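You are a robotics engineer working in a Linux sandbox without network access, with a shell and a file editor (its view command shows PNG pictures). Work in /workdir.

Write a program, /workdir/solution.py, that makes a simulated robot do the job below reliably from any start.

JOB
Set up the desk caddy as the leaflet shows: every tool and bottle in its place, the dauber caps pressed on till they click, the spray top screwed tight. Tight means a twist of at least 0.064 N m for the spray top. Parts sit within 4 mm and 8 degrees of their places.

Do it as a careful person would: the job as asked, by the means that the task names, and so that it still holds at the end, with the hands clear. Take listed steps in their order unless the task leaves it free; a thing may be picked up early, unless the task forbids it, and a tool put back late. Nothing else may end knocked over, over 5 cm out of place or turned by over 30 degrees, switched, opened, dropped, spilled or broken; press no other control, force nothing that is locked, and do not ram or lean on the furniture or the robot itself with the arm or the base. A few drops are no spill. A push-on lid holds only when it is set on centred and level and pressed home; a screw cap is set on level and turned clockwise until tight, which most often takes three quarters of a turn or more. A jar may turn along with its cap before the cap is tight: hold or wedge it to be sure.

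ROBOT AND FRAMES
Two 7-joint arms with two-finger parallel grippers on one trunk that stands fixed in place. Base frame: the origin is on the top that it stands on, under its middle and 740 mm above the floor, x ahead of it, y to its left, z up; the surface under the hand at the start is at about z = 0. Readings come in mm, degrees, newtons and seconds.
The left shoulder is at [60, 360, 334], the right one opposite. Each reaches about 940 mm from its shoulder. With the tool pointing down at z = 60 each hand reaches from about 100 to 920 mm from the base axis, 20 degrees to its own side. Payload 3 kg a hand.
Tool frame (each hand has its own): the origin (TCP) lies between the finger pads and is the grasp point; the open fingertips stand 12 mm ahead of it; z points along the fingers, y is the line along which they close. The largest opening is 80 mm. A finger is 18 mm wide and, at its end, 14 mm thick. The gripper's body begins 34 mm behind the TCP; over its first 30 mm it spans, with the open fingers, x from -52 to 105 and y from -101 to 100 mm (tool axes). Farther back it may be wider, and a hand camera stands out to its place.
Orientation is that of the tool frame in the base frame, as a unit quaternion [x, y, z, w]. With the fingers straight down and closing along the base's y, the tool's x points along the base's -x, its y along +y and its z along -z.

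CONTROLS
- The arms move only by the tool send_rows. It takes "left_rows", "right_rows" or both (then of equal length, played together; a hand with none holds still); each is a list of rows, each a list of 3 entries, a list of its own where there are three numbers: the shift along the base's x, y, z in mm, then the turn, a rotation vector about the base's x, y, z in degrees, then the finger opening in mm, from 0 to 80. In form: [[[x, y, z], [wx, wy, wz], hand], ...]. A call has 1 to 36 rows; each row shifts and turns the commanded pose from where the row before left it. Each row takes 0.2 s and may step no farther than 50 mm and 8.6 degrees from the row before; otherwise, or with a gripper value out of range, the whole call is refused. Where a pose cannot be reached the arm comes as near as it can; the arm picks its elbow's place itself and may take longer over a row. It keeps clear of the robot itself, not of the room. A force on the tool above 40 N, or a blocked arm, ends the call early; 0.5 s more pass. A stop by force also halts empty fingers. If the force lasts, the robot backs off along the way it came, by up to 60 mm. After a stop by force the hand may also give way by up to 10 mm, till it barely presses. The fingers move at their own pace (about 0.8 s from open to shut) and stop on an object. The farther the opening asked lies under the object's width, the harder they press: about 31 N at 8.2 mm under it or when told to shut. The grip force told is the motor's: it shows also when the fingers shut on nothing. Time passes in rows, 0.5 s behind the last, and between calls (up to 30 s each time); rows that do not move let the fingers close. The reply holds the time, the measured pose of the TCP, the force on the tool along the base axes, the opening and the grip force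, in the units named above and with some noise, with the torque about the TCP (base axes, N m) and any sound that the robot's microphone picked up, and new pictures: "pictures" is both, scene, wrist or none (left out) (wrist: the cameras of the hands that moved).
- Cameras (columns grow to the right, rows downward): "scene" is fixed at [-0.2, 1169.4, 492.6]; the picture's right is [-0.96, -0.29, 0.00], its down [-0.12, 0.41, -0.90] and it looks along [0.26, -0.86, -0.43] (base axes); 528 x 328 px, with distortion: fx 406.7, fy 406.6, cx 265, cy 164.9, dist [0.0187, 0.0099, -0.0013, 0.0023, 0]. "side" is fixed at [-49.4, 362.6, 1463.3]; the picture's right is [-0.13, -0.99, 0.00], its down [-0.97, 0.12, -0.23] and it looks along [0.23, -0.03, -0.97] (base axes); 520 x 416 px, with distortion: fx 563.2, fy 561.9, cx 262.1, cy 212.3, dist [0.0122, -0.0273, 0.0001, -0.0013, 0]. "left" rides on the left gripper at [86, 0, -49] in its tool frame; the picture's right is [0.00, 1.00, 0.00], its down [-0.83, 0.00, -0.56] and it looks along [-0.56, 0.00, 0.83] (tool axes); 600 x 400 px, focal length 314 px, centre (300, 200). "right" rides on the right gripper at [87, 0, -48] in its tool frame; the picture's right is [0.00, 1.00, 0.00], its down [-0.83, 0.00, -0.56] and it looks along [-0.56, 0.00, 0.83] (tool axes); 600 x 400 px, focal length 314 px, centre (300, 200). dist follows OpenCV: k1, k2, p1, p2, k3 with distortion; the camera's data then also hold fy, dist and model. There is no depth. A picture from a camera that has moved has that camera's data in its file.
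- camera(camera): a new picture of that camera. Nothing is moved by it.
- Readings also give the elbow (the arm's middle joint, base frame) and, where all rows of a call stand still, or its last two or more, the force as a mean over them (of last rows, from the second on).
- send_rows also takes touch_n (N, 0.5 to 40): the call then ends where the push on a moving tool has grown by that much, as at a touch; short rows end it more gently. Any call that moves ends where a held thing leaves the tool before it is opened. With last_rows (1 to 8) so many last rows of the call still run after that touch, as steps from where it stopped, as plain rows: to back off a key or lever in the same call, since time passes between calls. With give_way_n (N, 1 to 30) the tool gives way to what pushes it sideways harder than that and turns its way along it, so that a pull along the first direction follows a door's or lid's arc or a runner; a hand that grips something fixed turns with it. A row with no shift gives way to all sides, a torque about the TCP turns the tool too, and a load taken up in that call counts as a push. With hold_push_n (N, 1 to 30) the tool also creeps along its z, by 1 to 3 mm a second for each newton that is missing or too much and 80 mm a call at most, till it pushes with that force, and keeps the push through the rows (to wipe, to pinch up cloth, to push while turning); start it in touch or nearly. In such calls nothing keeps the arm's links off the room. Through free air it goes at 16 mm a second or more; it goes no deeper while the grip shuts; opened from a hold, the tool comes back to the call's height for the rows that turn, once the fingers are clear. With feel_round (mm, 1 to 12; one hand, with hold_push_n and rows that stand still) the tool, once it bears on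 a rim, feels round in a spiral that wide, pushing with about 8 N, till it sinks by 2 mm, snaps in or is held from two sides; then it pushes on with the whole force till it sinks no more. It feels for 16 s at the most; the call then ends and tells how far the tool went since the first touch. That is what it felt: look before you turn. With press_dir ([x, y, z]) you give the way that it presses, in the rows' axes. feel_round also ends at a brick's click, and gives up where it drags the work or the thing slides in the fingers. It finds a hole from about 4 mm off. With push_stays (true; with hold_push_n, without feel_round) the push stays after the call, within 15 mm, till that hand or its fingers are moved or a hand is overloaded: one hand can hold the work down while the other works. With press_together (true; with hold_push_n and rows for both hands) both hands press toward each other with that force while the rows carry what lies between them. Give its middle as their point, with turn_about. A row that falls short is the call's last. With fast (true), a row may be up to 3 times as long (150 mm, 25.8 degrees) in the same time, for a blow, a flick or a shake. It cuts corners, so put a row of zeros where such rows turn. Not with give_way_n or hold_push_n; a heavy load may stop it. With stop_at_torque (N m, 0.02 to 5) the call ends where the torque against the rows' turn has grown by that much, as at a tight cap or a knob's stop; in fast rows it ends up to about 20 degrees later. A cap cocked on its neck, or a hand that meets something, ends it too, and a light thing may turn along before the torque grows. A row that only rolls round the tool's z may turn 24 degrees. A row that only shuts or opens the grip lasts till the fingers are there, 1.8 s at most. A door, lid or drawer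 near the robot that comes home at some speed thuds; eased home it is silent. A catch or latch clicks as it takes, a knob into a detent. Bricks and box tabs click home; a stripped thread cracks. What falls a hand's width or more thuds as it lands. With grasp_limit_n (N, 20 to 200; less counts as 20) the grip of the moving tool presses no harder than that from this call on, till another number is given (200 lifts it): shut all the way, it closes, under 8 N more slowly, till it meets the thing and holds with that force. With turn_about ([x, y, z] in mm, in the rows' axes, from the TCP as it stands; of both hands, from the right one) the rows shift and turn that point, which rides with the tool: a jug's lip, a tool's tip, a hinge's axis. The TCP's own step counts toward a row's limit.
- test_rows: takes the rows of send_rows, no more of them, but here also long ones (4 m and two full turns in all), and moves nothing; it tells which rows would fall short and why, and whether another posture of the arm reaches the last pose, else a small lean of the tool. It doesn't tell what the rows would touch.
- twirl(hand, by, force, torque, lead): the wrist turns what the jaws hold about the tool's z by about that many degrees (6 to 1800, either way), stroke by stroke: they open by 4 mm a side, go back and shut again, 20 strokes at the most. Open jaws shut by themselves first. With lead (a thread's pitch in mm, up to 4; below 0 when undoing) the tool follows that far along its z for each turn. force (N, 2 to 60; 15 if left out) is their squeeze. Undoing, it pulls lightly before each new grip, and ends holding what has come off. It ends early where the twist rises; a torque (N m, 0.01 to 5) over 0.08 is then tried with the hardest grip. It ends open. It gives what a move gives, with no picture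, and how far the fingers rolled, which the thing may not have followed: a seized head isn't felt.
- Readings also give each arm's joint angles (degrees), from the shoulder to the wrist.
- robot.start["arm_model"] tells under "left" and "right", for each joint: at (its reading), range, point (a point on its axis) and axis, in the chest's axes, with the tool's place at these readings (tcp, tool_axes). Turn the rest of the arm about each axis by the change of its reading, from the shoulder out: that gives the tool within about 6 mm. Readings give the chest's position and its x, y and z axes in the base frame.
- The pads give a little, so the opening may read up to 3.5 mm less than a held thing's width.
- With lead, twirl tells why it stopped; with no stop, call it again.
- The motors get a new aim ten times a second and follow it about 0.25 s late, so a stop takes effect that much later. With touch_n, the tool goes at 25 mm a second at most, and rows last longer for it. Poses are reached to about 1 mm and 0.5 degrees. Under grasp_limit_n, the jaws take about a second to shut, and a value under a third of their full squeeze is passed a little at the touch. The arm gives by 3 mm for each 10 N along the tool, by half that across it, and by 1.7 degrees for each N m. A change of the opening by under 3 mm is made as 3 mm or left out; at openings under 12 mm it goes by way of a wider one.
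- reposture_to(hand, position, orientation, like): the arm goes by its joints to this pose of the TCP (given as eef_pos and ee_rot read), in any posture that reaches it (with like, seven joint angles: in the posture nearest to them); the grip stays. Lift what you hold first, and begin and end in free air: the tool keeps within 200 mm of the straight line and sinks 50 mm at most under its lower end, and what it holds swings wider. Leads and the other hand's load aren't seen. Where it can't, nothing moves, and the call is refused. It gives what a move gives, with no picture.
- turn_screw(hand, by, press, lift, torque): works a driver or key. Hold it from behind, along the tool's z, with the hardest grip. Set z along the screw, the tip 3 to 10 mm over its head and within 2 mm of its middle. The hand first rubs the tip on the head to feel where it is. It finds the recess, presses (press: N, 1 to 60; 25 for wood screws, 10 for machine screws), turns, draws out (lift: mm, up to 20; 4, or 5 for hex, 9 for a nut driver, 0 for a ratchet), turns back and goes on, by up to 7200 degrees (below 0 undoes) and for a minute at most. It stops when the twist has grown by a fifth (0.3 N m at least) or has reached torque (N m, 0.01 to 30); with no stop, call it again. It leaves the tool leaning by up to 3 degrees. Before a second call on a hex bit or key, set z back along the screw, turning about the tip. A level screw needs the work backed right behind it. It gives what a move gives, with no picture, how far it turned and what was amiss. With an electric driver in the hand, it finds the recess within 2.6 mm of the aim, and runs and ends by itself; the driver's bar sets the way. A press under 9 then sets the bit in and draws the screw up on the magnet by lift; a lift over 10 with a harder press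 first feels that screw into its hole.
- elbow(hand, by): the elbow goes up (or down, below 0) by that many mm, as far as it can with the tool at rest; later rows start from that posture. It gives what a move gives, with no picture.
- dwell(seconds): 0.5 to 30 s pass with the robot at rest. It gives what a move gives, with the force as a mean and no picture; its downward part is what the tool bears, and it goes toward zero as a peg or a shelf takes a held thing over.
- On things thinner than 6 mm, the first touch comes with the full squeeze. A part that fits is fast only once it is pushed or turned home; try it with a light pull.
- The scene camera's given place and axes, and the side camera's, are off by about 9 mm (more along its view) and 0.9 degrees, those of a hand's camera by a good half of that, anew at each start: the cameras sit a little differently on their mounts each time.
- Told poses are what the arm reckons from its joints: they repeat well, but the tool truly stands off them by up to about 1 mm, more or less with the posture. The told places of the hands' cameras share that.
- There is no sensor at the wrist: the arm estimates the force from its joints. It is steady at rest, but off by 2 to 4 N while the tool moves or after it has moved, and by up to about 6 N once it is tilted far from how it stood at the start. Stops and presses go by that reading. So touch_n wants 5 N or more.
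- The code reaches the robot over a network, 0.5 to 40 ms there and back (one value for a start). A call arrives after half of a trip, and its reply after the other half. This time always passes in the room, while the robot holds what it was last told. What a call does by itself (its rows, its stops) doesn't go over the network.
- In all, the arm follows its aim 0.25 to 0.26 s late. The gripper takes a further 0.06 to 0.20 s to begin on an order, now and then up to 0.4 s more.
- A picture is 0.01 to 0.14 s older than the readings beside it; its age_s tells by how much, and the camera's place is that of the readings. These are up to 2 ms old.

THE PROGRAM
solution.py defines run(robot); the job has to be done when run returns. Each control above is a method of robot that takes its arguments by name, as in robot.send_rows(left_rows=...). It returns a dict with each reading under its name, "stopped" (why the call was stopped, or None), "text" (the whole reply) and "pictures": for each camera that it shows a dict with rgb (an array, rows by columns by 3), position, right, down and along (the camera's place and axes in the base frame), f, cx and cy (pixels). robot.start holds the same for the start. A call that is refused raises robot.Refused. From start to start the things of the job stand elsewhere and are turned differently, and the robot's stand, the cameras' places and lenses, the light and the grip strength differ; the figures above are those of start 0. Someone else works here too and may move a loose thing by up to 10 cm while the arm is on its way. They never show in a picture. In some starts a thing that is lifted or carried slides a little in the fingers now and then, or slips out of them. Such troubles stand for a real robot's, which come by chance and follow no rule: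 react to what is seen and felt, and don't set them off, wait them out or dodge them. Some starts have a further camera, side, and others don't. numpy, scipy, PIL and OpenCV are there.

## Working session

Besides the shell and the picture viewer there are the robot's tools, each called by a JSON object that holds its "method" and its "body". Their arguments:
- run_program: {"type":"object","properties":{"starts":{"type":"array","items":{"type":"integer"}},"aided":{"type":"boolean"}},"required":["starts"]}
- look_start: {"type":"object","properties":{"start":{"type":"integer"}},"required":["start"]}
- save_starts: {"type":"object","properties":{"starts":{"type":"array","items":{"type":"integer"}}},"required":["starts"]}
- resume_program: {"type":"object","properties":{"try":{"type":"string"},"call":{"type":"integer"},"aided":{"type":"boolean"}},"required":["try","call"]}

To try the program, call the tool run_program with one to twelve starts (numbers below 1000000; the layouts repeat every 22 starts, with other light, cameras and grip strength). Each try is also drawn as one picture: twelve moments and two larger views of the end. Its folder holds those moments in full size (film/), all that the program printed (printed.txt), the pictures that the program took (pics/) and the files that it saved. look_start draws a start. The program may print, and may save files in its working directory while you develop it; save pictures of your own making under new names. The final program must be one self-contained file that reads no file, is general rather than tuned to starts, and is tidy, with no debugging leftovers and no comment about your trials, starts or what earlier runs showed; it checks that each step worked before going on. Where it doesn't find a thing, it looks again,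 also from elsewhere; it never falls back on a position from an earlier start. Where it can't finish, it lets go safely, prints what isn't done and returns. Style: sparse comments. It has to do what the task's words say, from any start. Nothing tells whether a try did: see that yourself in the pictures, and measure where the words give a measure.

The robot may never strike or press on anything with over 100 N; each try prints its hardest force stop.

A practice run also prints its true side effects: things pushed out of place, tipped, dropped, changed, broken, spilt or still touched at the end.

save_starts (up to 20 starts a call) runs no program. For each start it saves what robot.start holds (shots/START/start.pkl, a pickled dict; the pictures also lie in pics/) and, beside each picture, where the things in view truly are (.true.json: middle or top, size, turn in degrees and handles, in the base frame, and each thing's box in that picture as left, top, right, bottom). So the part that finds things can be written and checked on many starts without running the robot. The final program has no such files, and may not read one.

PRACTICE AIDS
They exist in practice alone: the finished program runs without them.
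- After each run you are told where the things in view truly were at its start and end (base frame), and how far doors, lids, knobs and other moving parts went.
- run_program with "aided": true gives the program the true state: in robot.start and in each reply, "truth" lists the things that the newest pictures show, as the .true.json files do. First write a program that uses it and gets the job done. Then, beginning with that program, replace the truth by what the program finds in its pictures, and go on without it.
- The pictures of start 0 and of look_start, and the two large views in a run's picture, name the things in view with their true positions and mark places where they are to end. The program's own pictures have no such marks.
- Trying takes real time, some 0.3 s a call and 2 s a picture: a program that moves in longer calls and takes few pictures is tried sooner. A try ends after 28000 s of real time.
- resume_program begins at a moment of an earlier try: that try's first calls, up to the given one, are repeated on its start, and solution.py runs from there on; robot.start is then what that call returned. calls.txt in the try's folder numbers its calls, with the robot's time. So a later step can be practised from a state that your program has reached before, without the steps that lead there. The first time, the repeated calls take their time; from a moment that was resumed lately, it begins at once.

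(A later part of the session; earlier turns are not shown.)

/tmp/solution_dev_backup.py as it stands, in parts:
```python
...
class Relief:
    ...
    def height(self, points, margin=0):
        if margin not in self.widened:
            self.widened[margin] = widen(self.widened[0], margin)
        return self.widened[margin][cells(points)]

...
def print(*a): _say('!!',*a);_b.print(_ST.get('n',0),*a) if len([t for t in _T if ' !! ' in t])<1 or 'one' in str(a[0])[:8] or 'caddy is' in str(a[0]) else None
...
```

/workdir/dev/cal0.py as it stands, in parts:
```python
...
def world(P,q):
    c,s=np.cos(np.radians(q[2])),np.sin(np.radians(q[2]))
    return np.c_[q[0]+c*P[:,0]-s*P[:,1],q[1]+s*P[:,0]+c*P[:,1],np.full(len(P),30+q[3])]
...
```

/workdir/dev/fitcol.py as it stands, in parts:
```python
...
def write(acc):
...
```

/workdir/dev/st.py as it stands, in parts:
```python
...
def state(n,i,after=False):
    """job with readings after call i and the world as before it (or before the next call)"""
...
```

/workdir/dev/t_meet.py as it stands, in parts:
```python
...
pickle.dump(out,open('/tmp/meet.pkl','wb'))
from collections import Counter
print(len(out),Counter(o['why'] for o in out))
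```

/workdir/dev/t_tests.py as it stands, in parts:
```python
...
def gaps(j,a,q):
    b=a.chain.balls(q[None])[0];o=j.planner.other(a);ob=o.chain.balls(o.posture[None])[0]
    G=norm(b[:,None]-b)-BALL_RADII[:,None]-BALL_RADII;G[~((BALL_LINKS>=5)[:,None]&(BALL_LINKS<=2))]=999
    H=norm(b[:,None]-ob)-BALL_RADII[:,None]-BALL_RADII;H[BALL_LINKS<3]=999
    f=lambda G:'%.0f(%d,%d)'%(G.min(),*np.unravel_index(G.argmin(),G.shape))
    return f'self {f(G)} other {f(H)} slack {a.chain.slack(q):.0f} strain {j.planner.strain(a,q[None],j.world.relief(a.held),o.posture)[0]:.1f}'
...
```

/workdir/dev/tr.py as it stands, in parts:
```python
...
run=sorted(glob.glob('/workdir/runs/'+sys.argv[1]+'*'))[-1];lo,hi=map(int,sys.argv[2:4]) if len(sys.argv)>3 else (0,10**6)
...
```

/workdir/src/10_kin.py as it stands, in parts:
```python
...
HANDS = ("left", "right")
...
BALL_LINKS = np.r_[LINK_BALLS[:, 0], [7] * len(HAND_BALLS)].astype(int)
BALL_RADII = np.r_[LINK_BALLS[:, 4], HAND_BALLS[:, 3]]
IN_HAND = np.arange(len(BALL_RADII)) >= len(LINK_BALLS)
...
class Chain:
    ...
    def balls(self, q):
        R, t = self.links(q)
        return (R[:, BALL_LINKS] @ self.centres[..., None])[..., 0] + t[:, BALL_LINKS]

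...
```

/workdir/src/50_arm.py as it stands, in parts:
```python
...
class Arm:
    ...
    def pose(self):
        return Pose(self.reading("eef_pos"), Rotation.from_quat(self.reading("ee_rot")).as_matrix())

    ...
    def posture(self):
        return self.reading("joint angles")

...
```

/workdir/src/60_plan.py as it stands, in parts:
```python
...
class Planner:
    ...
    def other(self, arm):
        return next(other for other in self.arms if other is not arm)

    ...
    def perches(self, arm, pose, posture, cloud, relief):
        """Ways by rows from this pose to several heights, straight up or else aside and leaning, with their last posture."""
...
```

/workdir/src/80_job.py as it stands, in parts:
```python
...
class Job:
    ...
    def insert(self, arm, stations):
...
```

```bash
cd /workdir && sed -n 72,100p src/60_plan.py && cat dev/t_tests.py dev/t_keep.py dev/t_route.py dev/st.py dev/fake.py dev/tr.py dev/sb.py && ls
```

```text
def ball_gaps(a, b, mine, theirs):
    gaps = norm(a[:, mine, None] - b[:, None, theirs]) - BALL_RADII[mine, None] - BALL_RADII[theirs]
    return gaps.min((1, 2))


def hands_fit(one, other):
    """Whether two hands can have these grips at once, and come and go."""
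    if one.pose.R[:, 2] @ other.pose.R[:, 2] < -0.75 or norm(backed(one.pose, 220).p - backed(other.pose, 220).p) < 328:
        return False
    for a, b in ((one, other), (other, one)):
        cloud = (a.pose.inv() @ b.pose)(np.vstack([PALM_CLOUD, finger_cloud(b.opening)])[::2])
        if within(np.vstack([PALM, finger_boxes(a.opening)]), cloud, 14).any():
            return False
    return True


class Planner:
    def __init__(self, world, arms):
        self.world, self.arms = world, arms
        self.barred = []

    def other(self, arm):
        return next(other for other in self.arms if other is not arm)

    def free_arms(self):
        return [arm for arm in self.arms if not arm.held]

"""t_tests.py run lo hi: the failing test_rows, with my gaps at the first failing row's end"""
import sys,re; sys.path.insert(0,'/workdir/dev')
from st import *
np.set_printoptions(suppress=True,precision=0,linewidth=200)
def gaps(j,a,q):
    b=a.chain.balls(q[None])[0];o=j.planner.other(a);ob=o.chain.balls(o.posture[None])[0]
    G=norm(b[:,None]-b)-BALL_RADII[:,None]-BALL_RADII;G[~((BALL_LINKS>=5)[:,None]&(BALL_LINKS<=2))]=999
    H=norm(b[:,None]-ob)-BALL_RADII[:,None]-BALL_RADII;H[BALL_LINKS<3]=999
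    f=lambda G:'%.0f(%d,%d)'%(G.min(),*np.unravel_index(G.argmin(),G.shape))
    return f'self {f(G)} other {f(H)} slack {a.chain.slack(q):.0f} strain {j.planner.strain(a,q[None],j.world.relief(a.held),o.posture)[0]:.1f}'
if __name__=='__main__':
  n=sys.argv[1];L=logof(n)
  for i in range(int(sys.argv[2]),min(len(L),int(sys.argv[3])+1)):
    r=L[i];k=r['call'][1]
    if r['call'][0]=='test_rows' and 'fall short' in r['text']:
        j=state(n,i);h=list(k)[0][:-5];a=j.arms[HANDS.index(h)];pose=a.pose;q=a.posture[None];bad=int(re.search(r'\(row (\d+):',r['text'])[1])
        for kk,row in enumerate(k[h+'_rows'],1):
            nxt=Pose(pose.p+row[0],rotmat(np.array(row[1],float))@pose.R);N=max(1,int(max(norm(np.array(row[0]))/20,norm(np.array(row[1]))/5)))
            for s in range(1,N+1): x=pose.towards(nxt,s/N);q,ok=a.chain.solve(q,x.p[None],x.R[None],4)
            pose=nxt
            if kk==bad: break
        print(i,h,f'row {bad}/{len(k[h+"_rows"])}',re.search(r'\(row \d+: ([^;]*; short by [\d.]+)',r['text'])[1][14:],pose.p,q[0],ok[0],gaps(j,a,q[0]))
    elif 'refused' in r and r['call'][0]=='reposture_to':
        j=state(n,i);a=j.arms[HANDS.index(k['hand'])];print(i,'refused',a.posture,'->',np.array(k['like']),np.array(k['position']),gaps(j,a,np.array(k['like'])))
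import sys,re; sys.path.insert(0,'/workdir/dev')
from st import *
import st
np.set_printoptions(suppress=True,precision=0,linewidth=200)
rows=[]
for run in sorted(glob.glob('/workdir/runs/03[46]*')):
  n=run.split('/')[-1];L=logof(n);rd={}
  for i,r in enumerate(L):
    if i and r['call'][0]=='test_rows':
        k=r['call'][1];h=list(k)[0][:-5];pose=Pose(rd[h+'_eef_pos'],Rotation.from_quat(rd[h+'_ee_rot']).as_matrix())
        m=re.search(r'\(row (\d+): ([^;]*); short by ([\d.]+) mm and ([\d.]+)',r['text']);bad=int(m[1]) if m else 999
        for kk,row in enumerate(k[h+'_rows'],1):
            prev,pose=pose,Pose(pose.p+row[0],rotmat(np.array(row[1],float))@pose.R)
            if pose.p[2]<130 and not r['world']['arms'][h][2]:
              for S in ((60,360),(60,-360)):
                c=pose(PALM_CLOUD);d=norm(c[:,:2]-S);b=d.argmin()
                if d[b]<125 and (kk<bad or 'body' in m[2]): rows.append((n[-3:],i,h[0],kk==bad,float(m[3]) if kk==bad else 0,round(d[b]),round(heading(c[b,:2]-S)),round(c[b,2]),PALM_CLOUD[b].round(),(pose.p-prev.p).round()))
            if kk==bad: break
    rd.update({k:v for k,v in r.items() if k!='pictures'})
  st._LC.clear()
seen=set()
for r in sorted(rows,key=lambda r:(r[3],r[5])):
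    key=(r[0],r[3],r[5]//2,r[6]//5,r[7]//15)
    if key not in seen and (r[3] and r[5]>96 or not r[3] and r[5]<112): seen.add(key);print(*r)
import sys,time; sys.path.insert(0,'/workdir/dev')
from st import *
def case(n,i,name,hand):
    j=state(n,i);P=j.planner;W=j.world;a=j.arms[HANDS.index(hand)];t=W[name];E=Errand(P,t,W.seat(t))
    if a.held: S=E.seatings(a,a.grip());hover=SEATS[name].depth+HOVER;op=None
    else:
        P.free_arms=lambda:[a];k=E.pick();S=k.stations;hover=hover_over(t,t.pose,k.grip);op=k.grip.opening
    return j,a,S,hover,op
if __name__=='__main__':
  for c in sys.argv[1:]:
    n,i,name,hand=c.split(':');j,a,S,hover,op=case(n,int(i),name,hand);P=j.planner
    relief,cloud=j.world.relief(a.held),a.cloud(op)[::2]
    print(c,a.pose.p.round(),a.posture.round(),len(S),'other',P.other(a).pose.p.round(),'perches',len(P.perches(a,a.pose,a.posture,cloud,relief)))
    for s in S[:3]:
        pe=P.perches(a,s.tool.raised(hover),s.posture,cloud,relief)
        print('  %.1f'%s.cost,s.posture.round(),[int(p[-1].p[2]) for p,_ in pe],[(x:=P.high_route(a,P.perches(a,a.pose,a.posture,cloud,relief),s,hover,cloud,relief,r)) and len(x.swings) for r in (0,1)],len(P.low_routes(a,[s],hover,cloud,relief)))
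from v import *
class _R:
    class Refused(Exception): pass
    def test_rows(s,**k): return {'text':''}
_LC={}
def rundir(n): return sorted(glob.glob('/workdir/runs/'+n+'*'))[-1]
def logof(n):
    if n not in _LC: _LC[n]=pickle.load(open(rundir(n)+'/log.pkl','rb'))
    return _LC[n]
def state(n,i,after=False):
    """job with readings after call i and the world as before it (or before the next call)"""
    L=logof(n);r=_R();r.start=L[0];j=Job(r);rd=j.arms[0].readings
    for x in L[:i+1]: rd.update({k:v for k,v in x.items() if k!='pictures'})
    w=L[min(i+after,len(L)-1)]['world'];W=j.world;W.wall=w['wall'];P=lambda a:a and Pose(*a)
    for name,(p,h,f) in w['things'].items(): W[name].pose,W[name].host,W[name].fast=P(p),h and W[h],f
    W.clutter=np.kron(L[0]['clutter'],np.ones((5,5),np.float32));W.bulk=np.kron(L[0]['bulk'],np.ones((5,5)))>0
    for a in j.arms:
        e,t,h,hold,tk,a.opening=w['arms'][a.name];a.camera.error,a.camera.tables=P(e),(list(t) if isinstance(t,list) else [np.array(L[40]['world']['arms'][a.name][1])]*6)
        a.held,a.hold,a.taken=h and W[h],P(hold),tk and tuple(map(P,tk))
        if a.held: a.held.pose=a.pose@a.hold
    j.arm=j.view=None
    for a in j.arms:
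        p=(L[i].get('pictures') or {}).get(a.name)
        if p: j.arm,j.view=a,a.view({'pictures':{a.name:{**p,'rgb':cv2.imdecode(p['rgb'],1)}}})
    j.rec=L[i];return j
def picidx(n): return [i for i,r in enumerate(logof(n)) if i and set(r.get('pictures') or ())&set(HANDS)]
from v import *
from hl import MODEL
class FakeRobot:
    class Refused(Exception): pass
    start={'arm_model':MODEL,'chest position':[0,0,334.]}
def setq(arm,q):
    p,R=arm.chain.tool(q[None]);arm.readings.update({arm.name+'_eef_pos':p[0],arm.name+'_ee_rot':Rotation.from_matrix(R[0]).as_quat(),arm.name+'_joint angles':q,arm.name+'_width':80})
def layout(k):
    """world for layout k: from a survey if there is one, else from the truth of a saved start"""
    rd={};arms=[Arm(h,FakeRobot,rd) for h in HANDS]
    for a in arms: setq(a,a.berth.posture)
    W=World([a.chain.shoulder for a in arms]);W.clutter[:]=0
    run=[r for r in SURV if int(r[-2:])%22==k]
    if run:
        for n,a in pickle.load(open(run[0]+'/found2.pkl','rb')).items(): W[n].pose=Pose(*a)
        W.clutter=np.kron(pickle.load(open(run[0]+'/clutter.pkl','rb')),np.ones((5,5),np.float32));W.clutter[:180]=0
    else:
        import json
        T={}
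        for s in (k,k+22):
            for f in glob.glob(f'/workdir/shots/{s}/**/*.true.json',recursive=True):
                d=json.load(open(f));d=d['things'] if isinstance(d,dict) else d
                T.update(truth_poses({'truth':[{**t,'centre':t.get('centre',t.get('middle'))} for t in d if 'yaw' in t]}))
        for n,q in T.items(): W['first cap' if n=='cap' else n].pose=q
        n=[n for n in STANDS['rack'] if n in T][0];W['rack'].pose=(T[n]@STANDS['rack'][n].inv()).at_height(0)
        for n,o in STANDS['rack'].items(): W[n].pose=W['rack'].pose@o
        if 'divider' in T: W['holder'].pose=T['divider'].at_height(0)
        W['leaflet'].pose=Pose((548,T['caddy'].p[1]+10,0),rz(-90)@rx(-30))
    W.wall=W['leaflet'].pose(W['leaflet'].shape.corners)[:,0].max()
    return W,arms,Planner(W,arms)
def seat_of(W,n): return W.seat(W[n])
ORDER=tuple(SEATS)
def gd(g): 
    a=-g.pose.R[:,2];return 's%.0f b%.0f y%.0f'%(g.pose.p[2],np.degrees(np.arccos(a[2]))*(-1 if g.pose.R[2,0]<0 else 1),heading(g.pose.R[:,1])-90)
"""tr.py run [lo hi] : compact trace (steps only without a range)"""
import sys,glob,re
run=sorted(glob.glob('/workdir/runs/'+sys.argv[1]+'*'))[-1];lo,hi=map(int,sys.argv[2:4]) if len(sys.argv)>3 else (0,10**6)
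seen={};n=0
for l in open(run+'/trace.txt'):
    m=re.match(r'(\d+) t\d+ (.*)',l)
    if not m:
        if "Error" in l and "dev cap" not in l: print(l.rstrip()[:150])
        continue
    i,t=int(m[1]),m[2]
    if not lo<=i<=hi or (len(sys.argv)<4 and t.startswith('  ') and 'odd' not in t): continue
    k=(i,t);seen[k]=seen.get(k,0)+1
    if seen[k]==1:
        print(i,re.sub(r'\s+',' ',t)[:170]);n+=1
        if n>=70: print('...');break
"""sb.py prefix : setbacks of each try, each with the step before it"""
import sys,glob,re
for run in sorted(glob.glob('/workdir/runs/'+sys.argv[1]+'*')):
    out=[];step='';n=0;last=None
    for l in open(run+'/trace.txt'):
        m=re.match(r'(\d+) t(\d+) (.*)',l)
        if not m:
            if 'Error' in l and 'dev cap' not in l: out.append(l.strip()[:100])
            continue
        t=re.sub(r'\s+',' ',m[3]);last=m
        if m[3].startswith('!!'):
            key=t[3:70]
            if out and out[-1].endswith(key) or (out and out[-1].rstrip('+').endswith(key)): out[-1]+='+'
            else: out.append(f'{m[1]} {key}')
        elif 'odd' in t and 'snap' not in t: out.append(f'{m[1]} {t[:90]}')
        elif re.match('shove|set_aside|abandon',m[3]): out.append(f'{m[1]} {t[:40]}')
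    print(run[-3:],f'L{int(run.split("start")[1])%22} t{last[2]}:',' | '.join(out))
__pycache__
dev
pics
runs
shots
solution.py
src
start0
view
```

```bash
cd /workdir && python dev/tr.py 036_start309 120 175 && python dev/tr.py 036_start305 440 500
```

```text
120  test row 14 (row 14: the arm would meet the robot's body; short by 3.0 mm and 0.0 d
124 refused reposture_to it found no way there; nothing moved
126 refused reposture_to it found no way there; nothing moved
128 refused reposture_to it found no way there; nothing moved
130 refused reposture_to it found no way there; nothing moved
131  test row 13, 14 (row 13: the arm would meet the robot's body; short by 7.0 mm and 1
132  test row 14 (row 14: the arm would meet the robot's body; short by 5.0 mm and 0.0 d
133  test row 14, 15, 16, 17 (row 14: the arm would meet the robot's body; short by 4.0 
137 refused reposture_to it found no way there; nothing moved
139 refused reposture_to it found no way there; nothing moved
141 refused reposture_to it found no way there; nothing moved
143 refused reposture_to it found no way there; nothing moved
143 !! first cap: the right hand finds no way there
143 set_aside dome brush
143 take dome brush left s38 b-15 y0 c8.0 at [134.8 231.1 0. ] y-0.0 t0
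149  travel right [ 204. -754. 380.] c0.0 q[-68, -24, -2, 136, -1, 68, 0]
155  travel left [134. 233. 77.] c7.3 q[111, 25, -68, 165, -132, -30, -50]
156  sight dome brush [ 0.9 -2.3 0. ] -0.0 0.36
156  find dome brush [135.7 228.7 0. ] y-0.0 t0 0.36
156  find dome brush [ 7.2 245.5 16.9] y126.4 t72 0.28
156  find dome brush None 0.00
156  find dome brush [ 25. 269.2 46.9] y75.2 t72 0.21
156  find dome brush [ 38.8 228.8 36.9] y114.7 t72 0.27
156  find dome brush [207.7 251.2 14. ] y0.0 t0 0.06
156  find dome brush [130.3 337.6 30.9] y-4.6 t72 0.28
156  find dome brush [123.6 265.7 6. ] y0.0 t0 0.14
156  find dome brush [121.1 341.2 22.9] y3.2 t72 0.27
157  feel False left [-0.1 -0.1 0.6] F[2. 1. 1.]
159  hold [0.3 0.1 1. ] [-0.1 0. 0. ] like 0.80 own w 50.2 
159 put_down dome brush left [540. 680. 0.] y0.0 t0
159 !! dome brush: the left hand finds no way there
159 put_down dome brush left [500. 760. 0.] y0.0 t0
159 put_down dome brush left [500. 620. 0.] y0.0 t0
159 put_down dome brush left [200. -20. 0.] y0.0 t0
159 put_down dome brush left [460. 560. 0.] y0.0 t0
159 put_down dome brush left [ 540. -160. 0.] y0.0 t0
159 put_down dome brush left [420. 780. 0.] y0.0 t0
159 put_down dome brush left [160. -80. 0.] y0.0 t0
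159 put_down dome brush left [559.2 660.8 16.9] y-135.0 t72
159 put_down dome brush left [500. 787.1 16.9] y0.0 t72
159 put_down dome brush left [500. 592.9 16.9] y180.0 t72
159 put_down dome brush left [527.1 760. 16.9] y-90.0 t72
159 abandon dome brush
159 put_down dome brush left [519.2 600.8 16.9] y-135.0 t72
159 put_down dome brush left [460. 532.9 16.9] y180.0 t72
159 put_down dome brush left [400.8 799.2 16.9] y45.0 t72
160 Traceback (most recent call last):
444  push [276.8 423.9 86. ] Fz19 Tz-0.09 
445  push [277.1 424.5 85.7] Fz13 Tz-0.12 
446  push [277.7 424.4 84.1] Fz14 Tz-0.03 
447  push [278.1 423.9 84. ] Fz15 Tz-0.19 
448  push [278.3 423.9 83.9] Fz22 Tz0.08 
449  push [278.3 422.9 83.9] Fz19 Tz0.12 
450  push [278.3 422.7 83.9] Fz20 Tz0.19 
451  push [278.4 422.6 83.9] Fz19 Tz-0.03 
452  push [278.4 422.4 84. ] Fz17 Tz0.06 
458  push [276.1 423. 85.4] Fz21 Tz-0.14 
459  push [276.4 422.9 85.3] Fz24 Tz0.03 
460  push [276.7 422.9 83.9] Fz20 Tz0.05 
461  push [277.5 422.6 83.4] Fz24 Tz0.14 
462  push [277.5 422.6 83.4] Fz26 Tz0.13 
463  push [277.2 422.4 83.5] Fz19 Tz0.0 
464  push [276.8 422.2 83. ] Fz22 Tz-0.1 
465  push [276.8 421.9 83.1] Fz22 Tz-0.03 
466  push [276.5 422.1 83.1] Fz20 Tz-0.12 
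472  push [276.2 422.7 84.7] Fz28 Tz-0.04 
473  push [275.5 423.2 84.2] Fz25 Tz0.17 
474  push [275.8 423.2 84.2] Fz26 Tz0.13 
475  push [275.7 423.3 84.2] Fz27 Tz0.21 
476  push [275.6 423.3 84.1] Fz30 Tz0.2 
477  push [276. 423.3 84.2] Fz26 Tz0.06 
478  push [275.4 423.3 84.1] Fz28 Tz0.07 
479  push [275.3 423.3 84.2] Fz28 Tz0.26 
480  push [275.3 423.3 84.2] Fz24 Tz0.04 
483  sight spray top [ 0.6 -1.3 0. ] -0.0 0.69
483  screw (True, array([-0.01, -0.05, -0.09, -0.05, -0.11, -0.03, 0.01, 0.01, 0.14]))
483 take dome brush left s41 b-30 y0 c3.4 at [488. 222.2 0. ] y0.0 t0
483 !! dome brush: the left hand finds no way there
483 take dome brush left s41 b30 y0 c3.4 at [488. 222.2 0. ] y0.0 t0
483 take dome brush left s42 b15 y0 c4.4 at [488. 222.2 0. ] y0.0 t0
483 take dome brush left s38 b0 y0 c4.5 at [488. 222.2 0. ] y0.0 t0
483 take dome brush left s38 b-8 y0 c6.1 at [488. 222.2 0. ] y0.0 t0
483 take dome brush left s40 b60 y0 c6.4 at [488. 222.2 0. ] y0.0 t0
483 take dome brush left s41 b38 y0 c6.6 at [488. 222.2 0. ] y0.0 t0
483 take dome brush left s40 b52 y0 c8.5 at [488. 222.2 0. ] y0.0 t0
483 take dome brush right s38 b0 y0 c12.7 at [488. 222.2 0. ] y0.0 t0
489  travel right [488. 222. 78.] c0.0 q[51, 49, 3, 83, -3, 48, -125]
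490  sight dome brush [ 0.7 -1.8 0. ] 0.0 0.41
490  find dome brush [488.7 220.3 0. ] y0.0 t0 0.48
490  find dome brush [443.3 222.6 16.9] y88.9 t72 0.39
490  find dome brush None 0.00
490  find dome brush [481.1 338.4 36.9] y-71.2 t72 0.08
491  feel False left [ 0.3 -0.2 0.1] F[-1. 1. 2.]
493  hold [-0.1 0. -0.4] [-0. -0. 0.] like 0.75 own w 50.6 
493 put_down dome brush right [460. 160. 0.] y0.0 t0
496  travel right [ 204. -755. 381.] c0.0 q[-30, -30, -35, 136, -18, 70, 15]
499  travel right [460. 160. 79.] c0.3 q[-74, -70, 112, 97, 71, 67, 92]
500  hold [-0.1 0.1 -0.3] [-0.1 -0. 0. ] like 0.81 own w 50.6 
```

```bash
cd /workdir && python dev/sb.py 036; cat dev/hooks.py | head -60
```

```text
290 L4 t1643: 63 set_aside spray top | 63 set_aside dome brush | 79 dome brush: it slipped out of the right hand | 142 set_aside third cap | 142 set_aside mister | 208 teal dauber: the left hand finds no way there+ | 700 mop brush: it slipped out of the left hand | 714 mop brush: it isn't where it was | 788  odd {'left hand out of reach, approached as far as the arm can': 'row 3 (row 3: joint 1,  | 789 creaser: the left hand shut to 0 mm, not 18 | 790 creaser: the left hand finds no way there+ | 792 shove creaser left [28. 28. 0.] | 792 creaser: the left hand finds no way there | 793 shove creaser left [20. 35. 0.] | 793 creaser: the left hand finds no way there | 794 shove creaser left [-28. -28. 0.] | 794 creaser: the left hand finds no way there | 794 shove creaser left [-28. -28. 0.] | 794 creaser: the left hand finds no way there | 794 shove creaser left [-28. -28. 0.] | 794 creaser: the left hand finds no way there | 794 shove creaser left [-28. -28. 0.] | 794 creaser: the left hand finds no way there | 794 shove creaser left [-28. -28. 0.] | 794 creaser: the left hand finds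 no way there | 794 shove creaser left [-28. -28. 0.] | 794 creaser: the left hand finds no way there | 794 shove creaser left [-20. -35. 0.] | 794 creaser: the left hand finds no way there | 794 shove creaser left [-20. -35. 0.] | 794 creaser: the left hand finds no way there | 794 shove creaser left [-20. -35. 0.] | 794 creaser: the left hand finds no way there | 794 ruler: the left hand finds no way there++++++ | 794 shove ruler left [28. 28. 0.] | 794 ruler: the left hand finds no way there | 794 shove ruler left [20. 35. 0.] | 794 ruler: the left hand finds no way there | 794 shove ruler left [10. 39. 0.] | 794 ruler: the left hand finds no way there | 794 shove ruler left [-28. -28. 0.] | 794 ruler: the left hand finds no way there | 794 shove ruler left [-28. -28. 0.] | 794 ruler: the left hand finds no way there | 794 shove ruler left [-28. -28. 0.] | 794 ruler: the left hand finds no way there | 794 shove ruler left [-28. -28. 0.] | 794 ruler: the left hand finds no way there | 794 shove ruler left [-28. -28. 0.] | 794 ruler: the left hand finds no way there | 794 creaser: the left hand finds no way there+ | 794 shove creaser left [28. 28. 0.] | 794 creaser: the left hand finds no way there | 794 shove creaser left [20. 35. 0.] | 794 creaser: the left hand finds no way there | 794 shove creaser left [-28. -28. 0.] | 794 creaser: the left hand finds no way there | 794 shove creaser left [-28. -28. 0.] | 794 creaser: the left hand finds no way there | 794 shove creaser left [-28. -28. 0.] | 794 creaser: the left hand finds no way there | 794 shove creaser left [-28. -28. 0.] | 794 creaser: the left hand finds no way there | 794 shove creaser left [-28. -28. 0.] | 794 creaser: the left hand finds no way there | 794 shove creaser left [-28. -28. 0.] | 794 creaser: the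 left hand finds no way there | 794 shove creaser left [-20. -35. 0.] | 794 creaser: the left hand finds no way there | 794 shove creaser left [-20. -35. 0.] | 794 creaser: the left hand finds no way there | 794 shove creaser left [-20. -35. 0.] | 794 creaser: the left hand finds no way there | 794 shove creaser left [-20. -35. 0.] | 794 creaser: the left hand finds no way there | 794 shove creaser left [-20. -35. 0.] | 794 creaser: the left hand finds no way there | 794 ruler: the left hand finds no way there++++++ | 794 shove ruler left [28. 28. 0.] | 794 ruler: the left hand finds no way there | 794 shove ruler left [20. 35. 0.] | 794 ruler: the left hand finds no way there | 794 shove ruler left [10. 39. 0.] | 794 ruler: the left hand finds no way there | 794 shove ruler left [-28. -28. 0.] | 794 ruler: the left hand finds no way there | 794 shove ruler left [-28. -28. 0.] | 794 ruler: the left hand finds no way there | 794 shove ruler left [-28. -28. 0.] | 794 ruler: the left hand finds no way there | 794 shove ruler left [-28. -28. 0.] | 794 ruler: the left hand finds no way there | 794 shove ruler left [-28. -28. 0.] | 794 ruler: the left hand finds no way there | 794 creaser: the left hand finds no way there+ | 794 shove creaser left [28. 28. 0.] | 794 creaser: the left hand finds no way there | 794 shove creaser left [20. 35. 0.] | 794 creaser: the left hand finds no way there | 794 shove creaser left [-28. -28. 0.] | 794 creaser: the left hand finds no way there | 794 shove creaser left [-28. -28. 0.] | 794 creaser: the left hand finds no way there | 794 shove creaser left [-28. -28. 0.] | 794 creaser: the left hand finds no way there | 794 shove creaser left [-28. -28. 0.] | 794 creaser: the left hand finds no way there | 794 shove creaser left [-28. -28. 0.]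 | 794 creaser: the left hand finds no way there | 794 shove creaser left [-28. -28. 0.] | 794 creaser: the left hand finds no way there | 794 shove creaser left [-20. -35. 0.] | 794 creaser: the left hand finds no way there | 794 shove creaser left [-20. -35. 0.] | 794 creaser: the left hand finds no way there | 794 shove creaser left [-20. -35. 0.] | 794 creaser: the left hand finds no way there | 794 shove creaser left [-20. -35. 0.] | 794 creaser: the left hand finds no way there | 794 shove creaser left [-20. -35. 0.] | 794 creaser: the left hand finds no way there | 794 ruler: the left hand finds no way there++++++ | 794 shove ruler left [28. 28. 0.] | 794 ruler: the left hand finds no way there | 794 shove ruler left [20. 35. 0.] | 794 ruler: the left hand finds no way there | 794 shove ruler left [10. 39. 0.] | 794 ruler: the left hand finds no way there | 794 shove ruler left [-28. -28. 0.] | 794 ruler: the left hand finds no way there | 794 shove ruler left [-28. -28. 0.] | 794 ruler: the left hand finds no way there | 794 shove ruler left [-28. -28. 0.] | 794 ruler: the left hand finds no way there | 794 shove ruler left [-28. -28. 0.] | 794 ruler: the left hand finds no way there | 794 shove ruler left [-28. -28. 0.] | 794 ruler: the left hand finds no way there | 794 Not done: creaser, ruler
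294 L8 t1342: 62 set_aside spray top | 68 abandon spray top | 192 pink dauber: the left hand finds no way there | 702 The caddy is set up.
296 L10 t1828: 117 black dauber: it won't go in+++ | 184 black dauber: it has shifted in the fingers | 234 first cap: the right hand finds no way there | 286 second cap: it won't go in | 839 ruler: the left hand finds no way there | 875 ruler: the left hand met something | 906 ruler: the right hand finds no way there | 906 ruler: there is nowhere to put it+++++ | 906 abandon ruler
297 L11 t1466: 126 first cap: it isn't where it was | 191 second cap: the right hand finds no way there | 758 The caddy is set up.
299 L13 t1588: 99 black dauber: it slipped out of the left hand | 203  odd {'heard': 'thud'} | 203 third cap: it slipped out of the left hand | 224 third cap: it won't go in++++++ | 266 abandon third cap | 562 cup: the cup is nowhere to be seen | 585 creaser: the hands can't meet | 723 third cap: it won't go in+++
300 L14 t1934: 60 set_aside spray top | 79 abandon spray top | 87  odd {'heard': 'thud'} | 247 spritz bottle: it slipped out of the right hand | 258 shove spritz bottle left [-39. 10. 0.] | 294 spritz bottle: the right hand finds no way there | 294 shove spritz bottle left [ 39. -10. 0.] | 394 mister: it slipped out of the right hand | 530 spray top: the spray top is nowhere to be seen | 682 creaser: the hands can't meet | 811 spray top: no hand gets at it+ | 839 Not done: spray top
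301 L15 t1764: 182 third cap: the left hand finds no way there | 226 third cap: the right hand finds no way there | 226 third cap: no hand gets at it | 271 spray top: it slipped out of the right hand | 293 spray top: it isn't where it was | 685 creaser: it has shifted in the fingers | 828 third cap: the left hand finds no way there | 848 third cap: the right hand finds no way there | 848 third cap: no hand gets at it | 864 third cap: the left hand finds no way there | 884 third cap: the right hand finds no way there | 884 third cap: no hand gets at it | 899 Not done: third cap
303 L17 t1430: 63 set_aside spray top | 75 abandon spray top | 709 The caddy is set up.
304 L18 t1322: 63 set_aside spray top | 73 abandon spray top | 651 The caddy is set up.
305 L19 t1054: 63 set_aside spray top | 72 abandon spray top | 326  odd {'heard': 'thud'} | 326 spray top: it slipped out of the left hand | 483 dome brush: the left hand finds no way there++++++++++++++ | 509 cup: the left hand finds no way there++++++++++++++ | 509 creaser: the left hand finds no way there | 509 shove creaser left [10. 39. 0.] | 509 creaser: the left hand finds no way there | 509 shove creaser left [10. 39. 0.] | 509 creaser: the left hand finds no way there | 509 shove creaser left [10. 39. 0.] | 509 creaser: the left hand finds no way there | 509 shove creaser left [10. 39. 0.] | 509 creaser: the left hand finds no way there | 509 shove creaser left [10. 39. 0.] | 509 creaser: the left hand finds no way there | 509 shove creaser left [ 0. 40. 0.] | 509 creaser: the left hand finds no way there | 509 shove creaser left [ 0. 40. 0.] | 509 creaser: the left hand finds no way there | 509 shove creaser left [ 0. 40. 0.] | 509 creaser: the left hand finds no way there | 509 shove creaser left [ 0. 40. 0.] | 509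 creaser: the left hand finds no way there | 509 shove creaser left [-10. -39. 0.] | 509 creaser: the left hand finds no way there | 509 shove creaser left [-10. -39. 0.] | 509 creaser: the left hand finds no way there | 509 shove creaser left [-10. -39. 0.] | 509 creaser: the left hand finds no way there | 509 shove creaser left [-10. -39. 0.] | 509 creaser: the left hand finds no way there | 509 shove creaser left [-10. -39. 0.] | 509 creaser: the left hand finds no way there | 509 ruler: the left hand finds no way there++++ | 509 shove ruler left [10. 39. 0.] | 509 ruler: the left hand finds no way there | 509 shove ruler left [10. 39. 0.] | 509 ruler: the left hand finds no way there | 509 shove ruler left [10. 39. 0.] | 509 ruler: the left hand finds no way there | 509 shove ruler left [10. 39. 0.] | 509 ruler: the left hand finds no way there | 509 shove ruler left [10. 39. 0.] | 509 ruler: the left hand finds no way there | 509 shove ruler left [ 0. 40. 0.] | 509 ruler: the left hand finds no way there | 509 shove ruler left [ 0. 40. 0.] | 509 ruler: the left hand finds no way there | 509 shove ruler left [ 0. 40. 0.] | 509 ruler: the left hand finds no way there | 509 shove ruler left [ 0. 40. 0.] | 509 ruler: the left hand finds no way there | 509 shove ruler left [-10. -39. 0.] | 509 ruler: the left hand finds no way there | 509 dome brush: the left hand finds no way there++++++++++
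308 L0 t2092: 203 third cap: the left hand finds no way there | 203 third cap: no hand gets at it | 677 ruler: the right hand finds no way there++++ | 856 ruler: there is nowhere to put it++++ | 856 abandon ruler | 896 third cap: the left hand finds no way there | 896 third cap: no hand gets at it+
309 L1 t258: 60 set_aside first cap | 89 first cap: the left hand finds no way there | 143 first cap: the right hand finds no way there | 143 set_aside dome brush | 159 dome brush: the left hand finds no way there++++++++++++++ | 159 abandon dome brush
_wrap(Job,'take',lambda s,t,p:f'{t.name} {p.arm.name} {_gd(p.grip.pose)} c{p.cost:.1f} at {_pd(t.pose)}')
_wrap(Job,'insert',lambda s,a,st:f'{a.held.name} {a.name} {_gd(a.hold.inv())} c{st[0].cost:.1f}')
_wrap(Job,'hand_over',lambda s,a,g,st:f'{a.held.name} {a.name} {_gd(a.hold.inv())} -> {_gd(g.pose)}')
_wrap(Job,'put_down',lambda s,a,st,p:f'{a.held.name} {a.name} {_pd(p)}')
_wrap(Job,'shove',lambda s,t,a,st,sh:f'{t.name} {a.name} {sh.round()}')
_wrap(Job,'abandon',lambda s,a:a.held.name)
_wrap(Job,'press',lambda s,c:c.name)
_wrap(Job,'set_aside',lambda s,c:c.name)
_wrap(Job,'screw',lambda s,a:'',lambda s,r,a:(s.world['spray top'].fast,np.round([np.mean(s.world['spray top'].twists[k:k+8]) for k in range(0,len(s.world['spray top'].twists),8)],2)))
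_wrap(Job,'aim',None,lambda s,r,a:f'{(r[0].p-a.pose.p).round(1)} {rotvec(r[0].R@a.pose.R.T).round(1)} {r[1]}')
_wrap(Lookout,'seek',lambda s,t,*a:t.name,lambda s,r,t,*a:_pd(t.pose))
_wrap(Lookout,'inspect',lambda s:'')
_wrap(Lookout,'calibrate',None,lambda s,r,*a:str([np.r_[x.camera.error.p,rotvec(x.camera.error.R)].round(1).tolist() for x in s.arms])+_pd(s.world['caddy'].pose))
_wrap(World,'find',None,lambda s,r,t,*a,**k:f'{t.name} {_pd(r[0])} {r[1]:.2f}')
_sight=Lookout.sight
def _sight2(s,t,v,*a):
    p0=t.pose;pose,sure=s.world.settle(t,t.pose,v,s.world.relief(t,clutter=False))
    _say('  sight',t.name,(pose(t.shape.centre)-p0(t.shape.centre)).round(1),'%.1f'%twist(pose.R@p0.R.T),'%.2f'%sure);return _sight(s,t,v,*a)
Lookout.sight=_sight2
_ch=Lookout.check_hold
def _ch2(s,a,v,*x,**k):
    h0,t0=a.taken[0],a.taken;r=_ch(s,a,v,*x,**k);t=a.held;rel=s.world.relief(t,clutter=False)
    _say('  hold',(a.taken[1].R.T@(a.hold.p-h0.p)).round(1),rotvec(a.hold.R@h0.R.T).round(1),'like %.2f'%s.world.likeness(t,t.pose,v,rel)[0],'own' if v[0].camera is a.camera else 'wit%d'%len(v),'w',a.width,'SLID'*(a.taken is not t0),'suspect %s'%(a.taken[1].R.T@(a.slid.p-h0.p)).round(1) if a.slid else '');return r
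Lookout.check_hold=_ch2
_wrap(Arm,'feel',None,lambda s,r,*l,**k:f'{r} left {(s.pose.p-l[-1][0].p).round(1)} F{s.reading("contact_force").round()}')
_wrap(Arm,'push',None,lambda s,r,*l,**k:f'{s.pose.p.round(1)} Fz{s.reading("contact_force")[2]:.0f} Tz{s.reading("wrist_torque")[2]} {(r["stopped"] or "")[:150]}')
_wrap(Pilot,'travel',None,lambda s,r,a,*l,**k:f'{a.name} {a.pose.p.round()} c{r.cost:.1f} q{a.posture.round().astype(int).tolist()}')
_wrap(Lookout,'audit',None,lambda s,r,v:[t.name for t in s.world.things.values() if t.doubted])
```

```bash
cd /workdir && python - <<'E'
import re
s=open('dev/sb.py').read()
s=s.replace("    print(run[-3:]","    from collections import Counter\n    key=lambda o:re.sub(r'\\[.*','',o.split(' ',1)[-1]).rstrip('+');C=Counter(map(key,out));S=set();out=[o+(f' (x{C[key(o)]})' if C[key(o)]>1 else '') for o in out if not(key(o) in S or S.add(key(o)))]\n    print(run[-3:]")
open('dev/sb.py','w').write(s)
E
cat > dev/t_stuck.py <<'E'
import sys; sys.path.insert(0,'/workdir/dev')
from t_tests import *
for c in sys.argv[1:]:
    n,i,h=c.split(':');j=state(n,int(i),True);a=j.arms[HANDS.index(h)];P=j.planner;o=P.other(a)
    relief,cloud=j.world.relief(a.held),a.cloud()[::2]
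    print(c,a.pose.p,a.posture,gaps(j,a,a.posture),'other',o.pose.p,o.posture,'perches',[p[-1].p for p,_ in P.perches(a,a.pose,a.posture,cloud,relief)])
    b=a.chain.balls(a.posture[None])[0];k=(BALL_LINKS>=4)&~IN_HAND
    print('   floor',(b[k,2]-0.9*BALL_RADII[k]-np.where(BALL_RADII[k]<50,relief.height(b[k],54),relief.height(b[k],66))), 'cloud',(a.pose(cloud)[:,2]-relief.height(a.pose(cloud),8)).min())
print(a.chain.low,a.chain.high)
E
OMP_NUM_THREADS=1 python dev/t_stuck.py 036_start305:483:left 036_start290:790:left 036_start290:794:left 036_start309:159:left 036_start308:677:right 036_start296:906:right 036_start296:839:left; python dev/tr.py 036_start290 778 794 | head -20
```

```text
036_start305:483:left [277. 425. 128.] [  77.    7.  -98.  157. -165.  -25.  -31.] self 47(23,7) other 482(13,11) slack -1 strain inf other [ 203. -755.  379.] [-68. -24.  -2. 136.  -1.  68.   1.] perches []
   floor [191. 483. 429. 382. 340. 314. 262. 198. 197. 195. 205. 142. 107.] cloud 9.36875609412175
036_start290:790:left [304. 493.  53.] [-154.   -8.  142.  171.   56.    5. -190.] self 3(19,6) other 484(13,11) slack 3 strain inf other [ 204. -754.  380.] [-69. -24.  -1. 137.  -0.  68.   0.] perches []
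   floor [479. 475. 423. 370. 357. 322. 262. 193. 150. 206. 216. 153. 118.] cloud 21.899760930669892
036_start290:794:left [303. 493. 133.] [ -74.  -36.   64.  174.   56.   39. -188.] self 2(19,6) other 312(13,11) slack 0 strain inf other [ 204. -754.  380.] [-69. -24.  -1. 137.  -0.  68.   0.] perches []
   floor [531. 523. 420. 379. 304.  -4. 251. 274. 233. 287. 297. 234. 199.] cloud 102.29060460352122
036_start309:159:left [136. 229.  78.] [ 106.   22.  -62.  163. -138.  -28.  -43.] self 37(33,3) other 318(14,11) slack 4 strain 6.2 other [ 203. -755.  380.] [-68. -24.  -2. 136.  -1.  68.   0.] perches []
   floor [462. 430. 390. 340. 340. 301. 247. 171. 183. 207. 224. 193. 159.] cloud 39.249388484057434
036_start308:677:right [497. -94. 258.] [ 18.  -5.   5. 144.  86.  42.  61.] self 146(16,9) other 447(12,12) slack 30 strain 0.0 other [-304.  570.  380.] [-146.  -24.   -4.  136.   -2.   68.    2.] perches [array([497., -94., 258.]), array([497., -94., 300.]), array([497., -94., 360.]), array([497., -94., 420.])]
   floor [204. 200. 430. 350. 331. 316. 317. 256. 163. 111.  99. 243. 292.] cloud 106.67733933502507
036_start296:906:right [199. 336. 188.] [58. 46. 18. 76. 25. 72. 64.] self 250(16,9) other -5(31,6) slack 53 strain inf other [ 76. 499. 187.] [-124.   -6.   27.  160.   11.   94.    3.] perches [array([199., 336., 188.])]
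   floor [323. 455. 462. 436. 356. 355. 309. 235. 236. 162. 148.  99.  71.] cloud 25.128473564291966
036_start296:839:left [216. 555.  37.] [ -23.   20.  -44.  162. -104.  -14.  -26.] self 72(28,2) other 557(10,10) slack 12 strain 1.9 other [ 203. -754.  380.] [-68. -24.  -2. 137.  -1.  68.   1.] perches [array([260., 610., 170.]), array([194., 754., 240.]), array([415., 577., 300.])]
   floor [484. 490. 444. 392. 347. 301. 245. 178. 176. 191. 201. 137. 102.] cloud 21.1454715109386
[-164.  -99. -164.    6. -164.  -33. -209.] [164.  99. 164. 174. 164. 179. 119.]
780  travel right [ 203. -756. 380.] c0.0 q[-2, -46, -54, 134, -36, 80, 31]
786  travel left [304. 492. 40.] c2.3 q[-147, -16, 139, 166, 80, 11, -209]
787  sight creaser [0. 1.2 0. ] 0.1 0.88
788  odd {'left hand out of reach, approached as far as the arm can': 'row 3 (row 3: joint 1, 7 at its end (1 is at the shoulder); short by 5.0 mm and 0.0 degrees)'}
788  feel False left [ 0.1 -0.2 17.2] F[-1. -0. 1.]
789 !! creaser: the left hand shut to 0 mm, not 18
790 take creaser left s60 b-90 y90 c18.2 at [335.6 544. 16.5] y147.5 t90
790 !! creaser: the left hand finds no way there
791 take creaser left s42 b-90 y90 c27.8 at [335.6 544. 16.5] y147.5 t90
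791 !! creaser: the left hand finds no way there
792 shove creaser left [28. 28. 0.]
792 !! creaser: the left hand finds no way there
793 shove creaser left [20. 35. 0.]
793 !! creaser: the left hand finds no way there
794 shove creaser left [-28. -28. 0.]
794 !! creaser: the left hand finds no way there
794 shove creaser left [-20. -35. 0.]
794 take ruler left s60 b-90 y90 c17.1 at [261.7 590.4 15.5] y147.3 t90
794 !! ruler: the left hand finds no way there
794 take ruler left s60 b90 y-90 c17.1 at [261.7 590.4 15.5] y147.3 t90
```

```bash
cd /workdir && export OMP_NUM_THREADS=1; for c in "036_start308 640 677" "036_start296 830 839" "036_start296 876 906" "036_start294 170 192" "036_start297 170 191" "036_start296 205 234" "036_start290 195 208"; do echo "== $c"; python dev/t_tests.py $c | cut -c1-210 | head -7; done
```

```text
== 036_start308 640 677
== 036_start296 830 839
== 036_start296 876 906
876 left row 8/17 meet the other arm; short by 14.0 [140. 627. 284.] [-113.  -27.   33.  147.   15.   91.   -2.] True self 118(31,6) other 55(10,19) slack 27 strain 1.5
877 left row 7/17 meet the other arm; short by 6.0 [216. 606. 268.] [-109.  -21.   39.  145.   23.   92.    8.] True self 129(31,6) other 72(10,19) slack 29 strain 0.3
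878 left row 10/17 meet the other arm; short by 33.0 [ 83. 669. 316.] [-115.  -30.   28.  145.    9.   85.  -14.] True self 142(16,9) other 43(10,19) slack 29 strain 2.9
879 left row 10/17 meet the other arm; short by 7.0 [334. 669. 316.] [-104.  -15.   48.  130.   20.   83.   17.] True self 176(16,9) other 90(10,19) slack 44 strain 0.3
880 left row 8/17 meet the other arm; short by 14.0 [140. 627. 284.] [-113.  -27.   33.  147.   15.   91.   -2.] True self 118(31,6) other 55(10,19) slack 27 strain 1.5
881 left row 7/17 meet the other arm; short by 6.0 [216. 606. 268.] [-109.  -21.   39.  145.   23.   92.    8.] True self 129(31,6) other 72(10,19) slack 29 strain 0.3
882 left row 10/17 meet the other arm; short by 33.0 [ 83. 669. 316.] [-115.  -30.   28.  145.    9.   85.  -14.] True self 142(16,9) other 43(10,19) slack 29 strain 2.9
== 036_start294 170 192
170 refused [67. 50.  6. 56. -3. 40.  7.] -> [75. 72. -3. 40. -3. 34. 17.] [ 315. -506.  170.] self 255(16,9) other 21(21,7) slack 27 strain 13.5
171 refused [67. 50.  6. 56. -3. 40.  7.] -> [71. 61.  1. 48. -3. 37. 12.] [ 345. -490.  249.] self 257(16,9) other 48(21,7) slack 38 strain 2.1
175 refused [ 54. -18.  15. 101.  -3.  61.   2.] -> [75. 72. -3. 40. -3. 34. 17.] [ 315. -506.  170.] self 255(16,9) other 21(21,7) slack 27 strain 13.5
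177 refused [63. 27.  8. 70. -4. 48. 10.] -> [75. 72. -3. 40. -3. 34. 17.] [ 315. -506.  170.] self 255(16,9) other 21(21,7) slack 27 strain 13.5
179 refused [69. 49.  4. 56. -4. 40. 14.] -> [75. 72. -3. 40. -3. 34. 17.] [ 315. -506.  170.] self 255(16,9) other 21(21,7) slack 27 strain 13.5
180 refused [69. 49.  4. 56. -4. 40. 14.] -> [72. 60.  0. 48. -3. 37. 16.] [ 340. -491.  256.] self 257(16,9) other 44(21,7) slack 39 strain 2.7
181 left row 5/17 meet the other arm; short by 21.0 [ 338. -459.  280.] [70. 51.  3. 59. -5. 40. 15.] True self 257(16,9) other 64(21,7) slack 48 strain 0.2
== 036_start297 170 191
170 right row 14/17 meet the robot's body; short by 9.0 [ 108. -229.   71.] [ 12.  25.  67. 165. 137. -26.  62.] True self 24(33,3) other 298(20,6) slack 7 strain 8.4
171 right row 14/17 meet the robot's body; short by 11.0 [ 108. -229.   70.] [ 10.  27.  69. 166. 133. -27.  67.] True self 24(33,3) other 297(20,6) slack 6 strain 8.5
172 right row 14/17 meet the robot's body; short by 12.0 [ 108. -229.   72.] [  6.  24.  67. 165. 142. -24.  66.] True self 25(33,3) other 315(20,6) slack 9 strain 7.5
173 right row 14/17 meet the robot's body; short by 15.0 [ 108. -229.   70.] [  5.  25.  69. 165. 138. -24.  71.] True self 25(33,3) other 311(20,6) slack 9 strain 7.6
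178 right row 2/4 meet the robot's body; short by 9.0 [ 108. -229.   42.] [ 26.  27.  54. 165. 127. -21.  73.] True self 22(33,3) other 302(20,6) slack 9 strain 8.9
179 right row 14/17 meet the robot's body; short by 8.0 [ 108. -229.   71.] [ 12.  25.  67. 165. 137. -26.  62.] True self 24(33,3) other 298(20,6) slack 7 strain 8.4
180 right row 14/17 meet the robot's body; short by 10.0 [ 108. -229.   70.] [ 10.  27.  69. 166. 133. -27.  67.] True self 24(33,3) other 297(20,6) slack 6 strain 8.5
== 036_start296 205 234
== 036_start290 195 208
198 left row 4/4 meet the robot's body; short by 42.0 [182. 291.  55.] [ -91.  -26.  118.  165. -135.  -21.  -78.] True self 22(27,3) other 314(13,11) slack 9 strain 9.6
203 left row 4/4 meet the robot's body; short by 40.0 [182. 291.  55.] [ -91.  -26.  117.  166. -134.  -21.  -79.] True self 22(27,3) other 313(13,11) slack 8 strain 9.6
208 left row 4/4 meet the robot's body; short by 42.0 [182. 291.  55.] [ -91.  -26.  117.  166. -135.  -21.  -79.] True self 22(27,3) other 313(13,11) slack 8 strain 9.6
```

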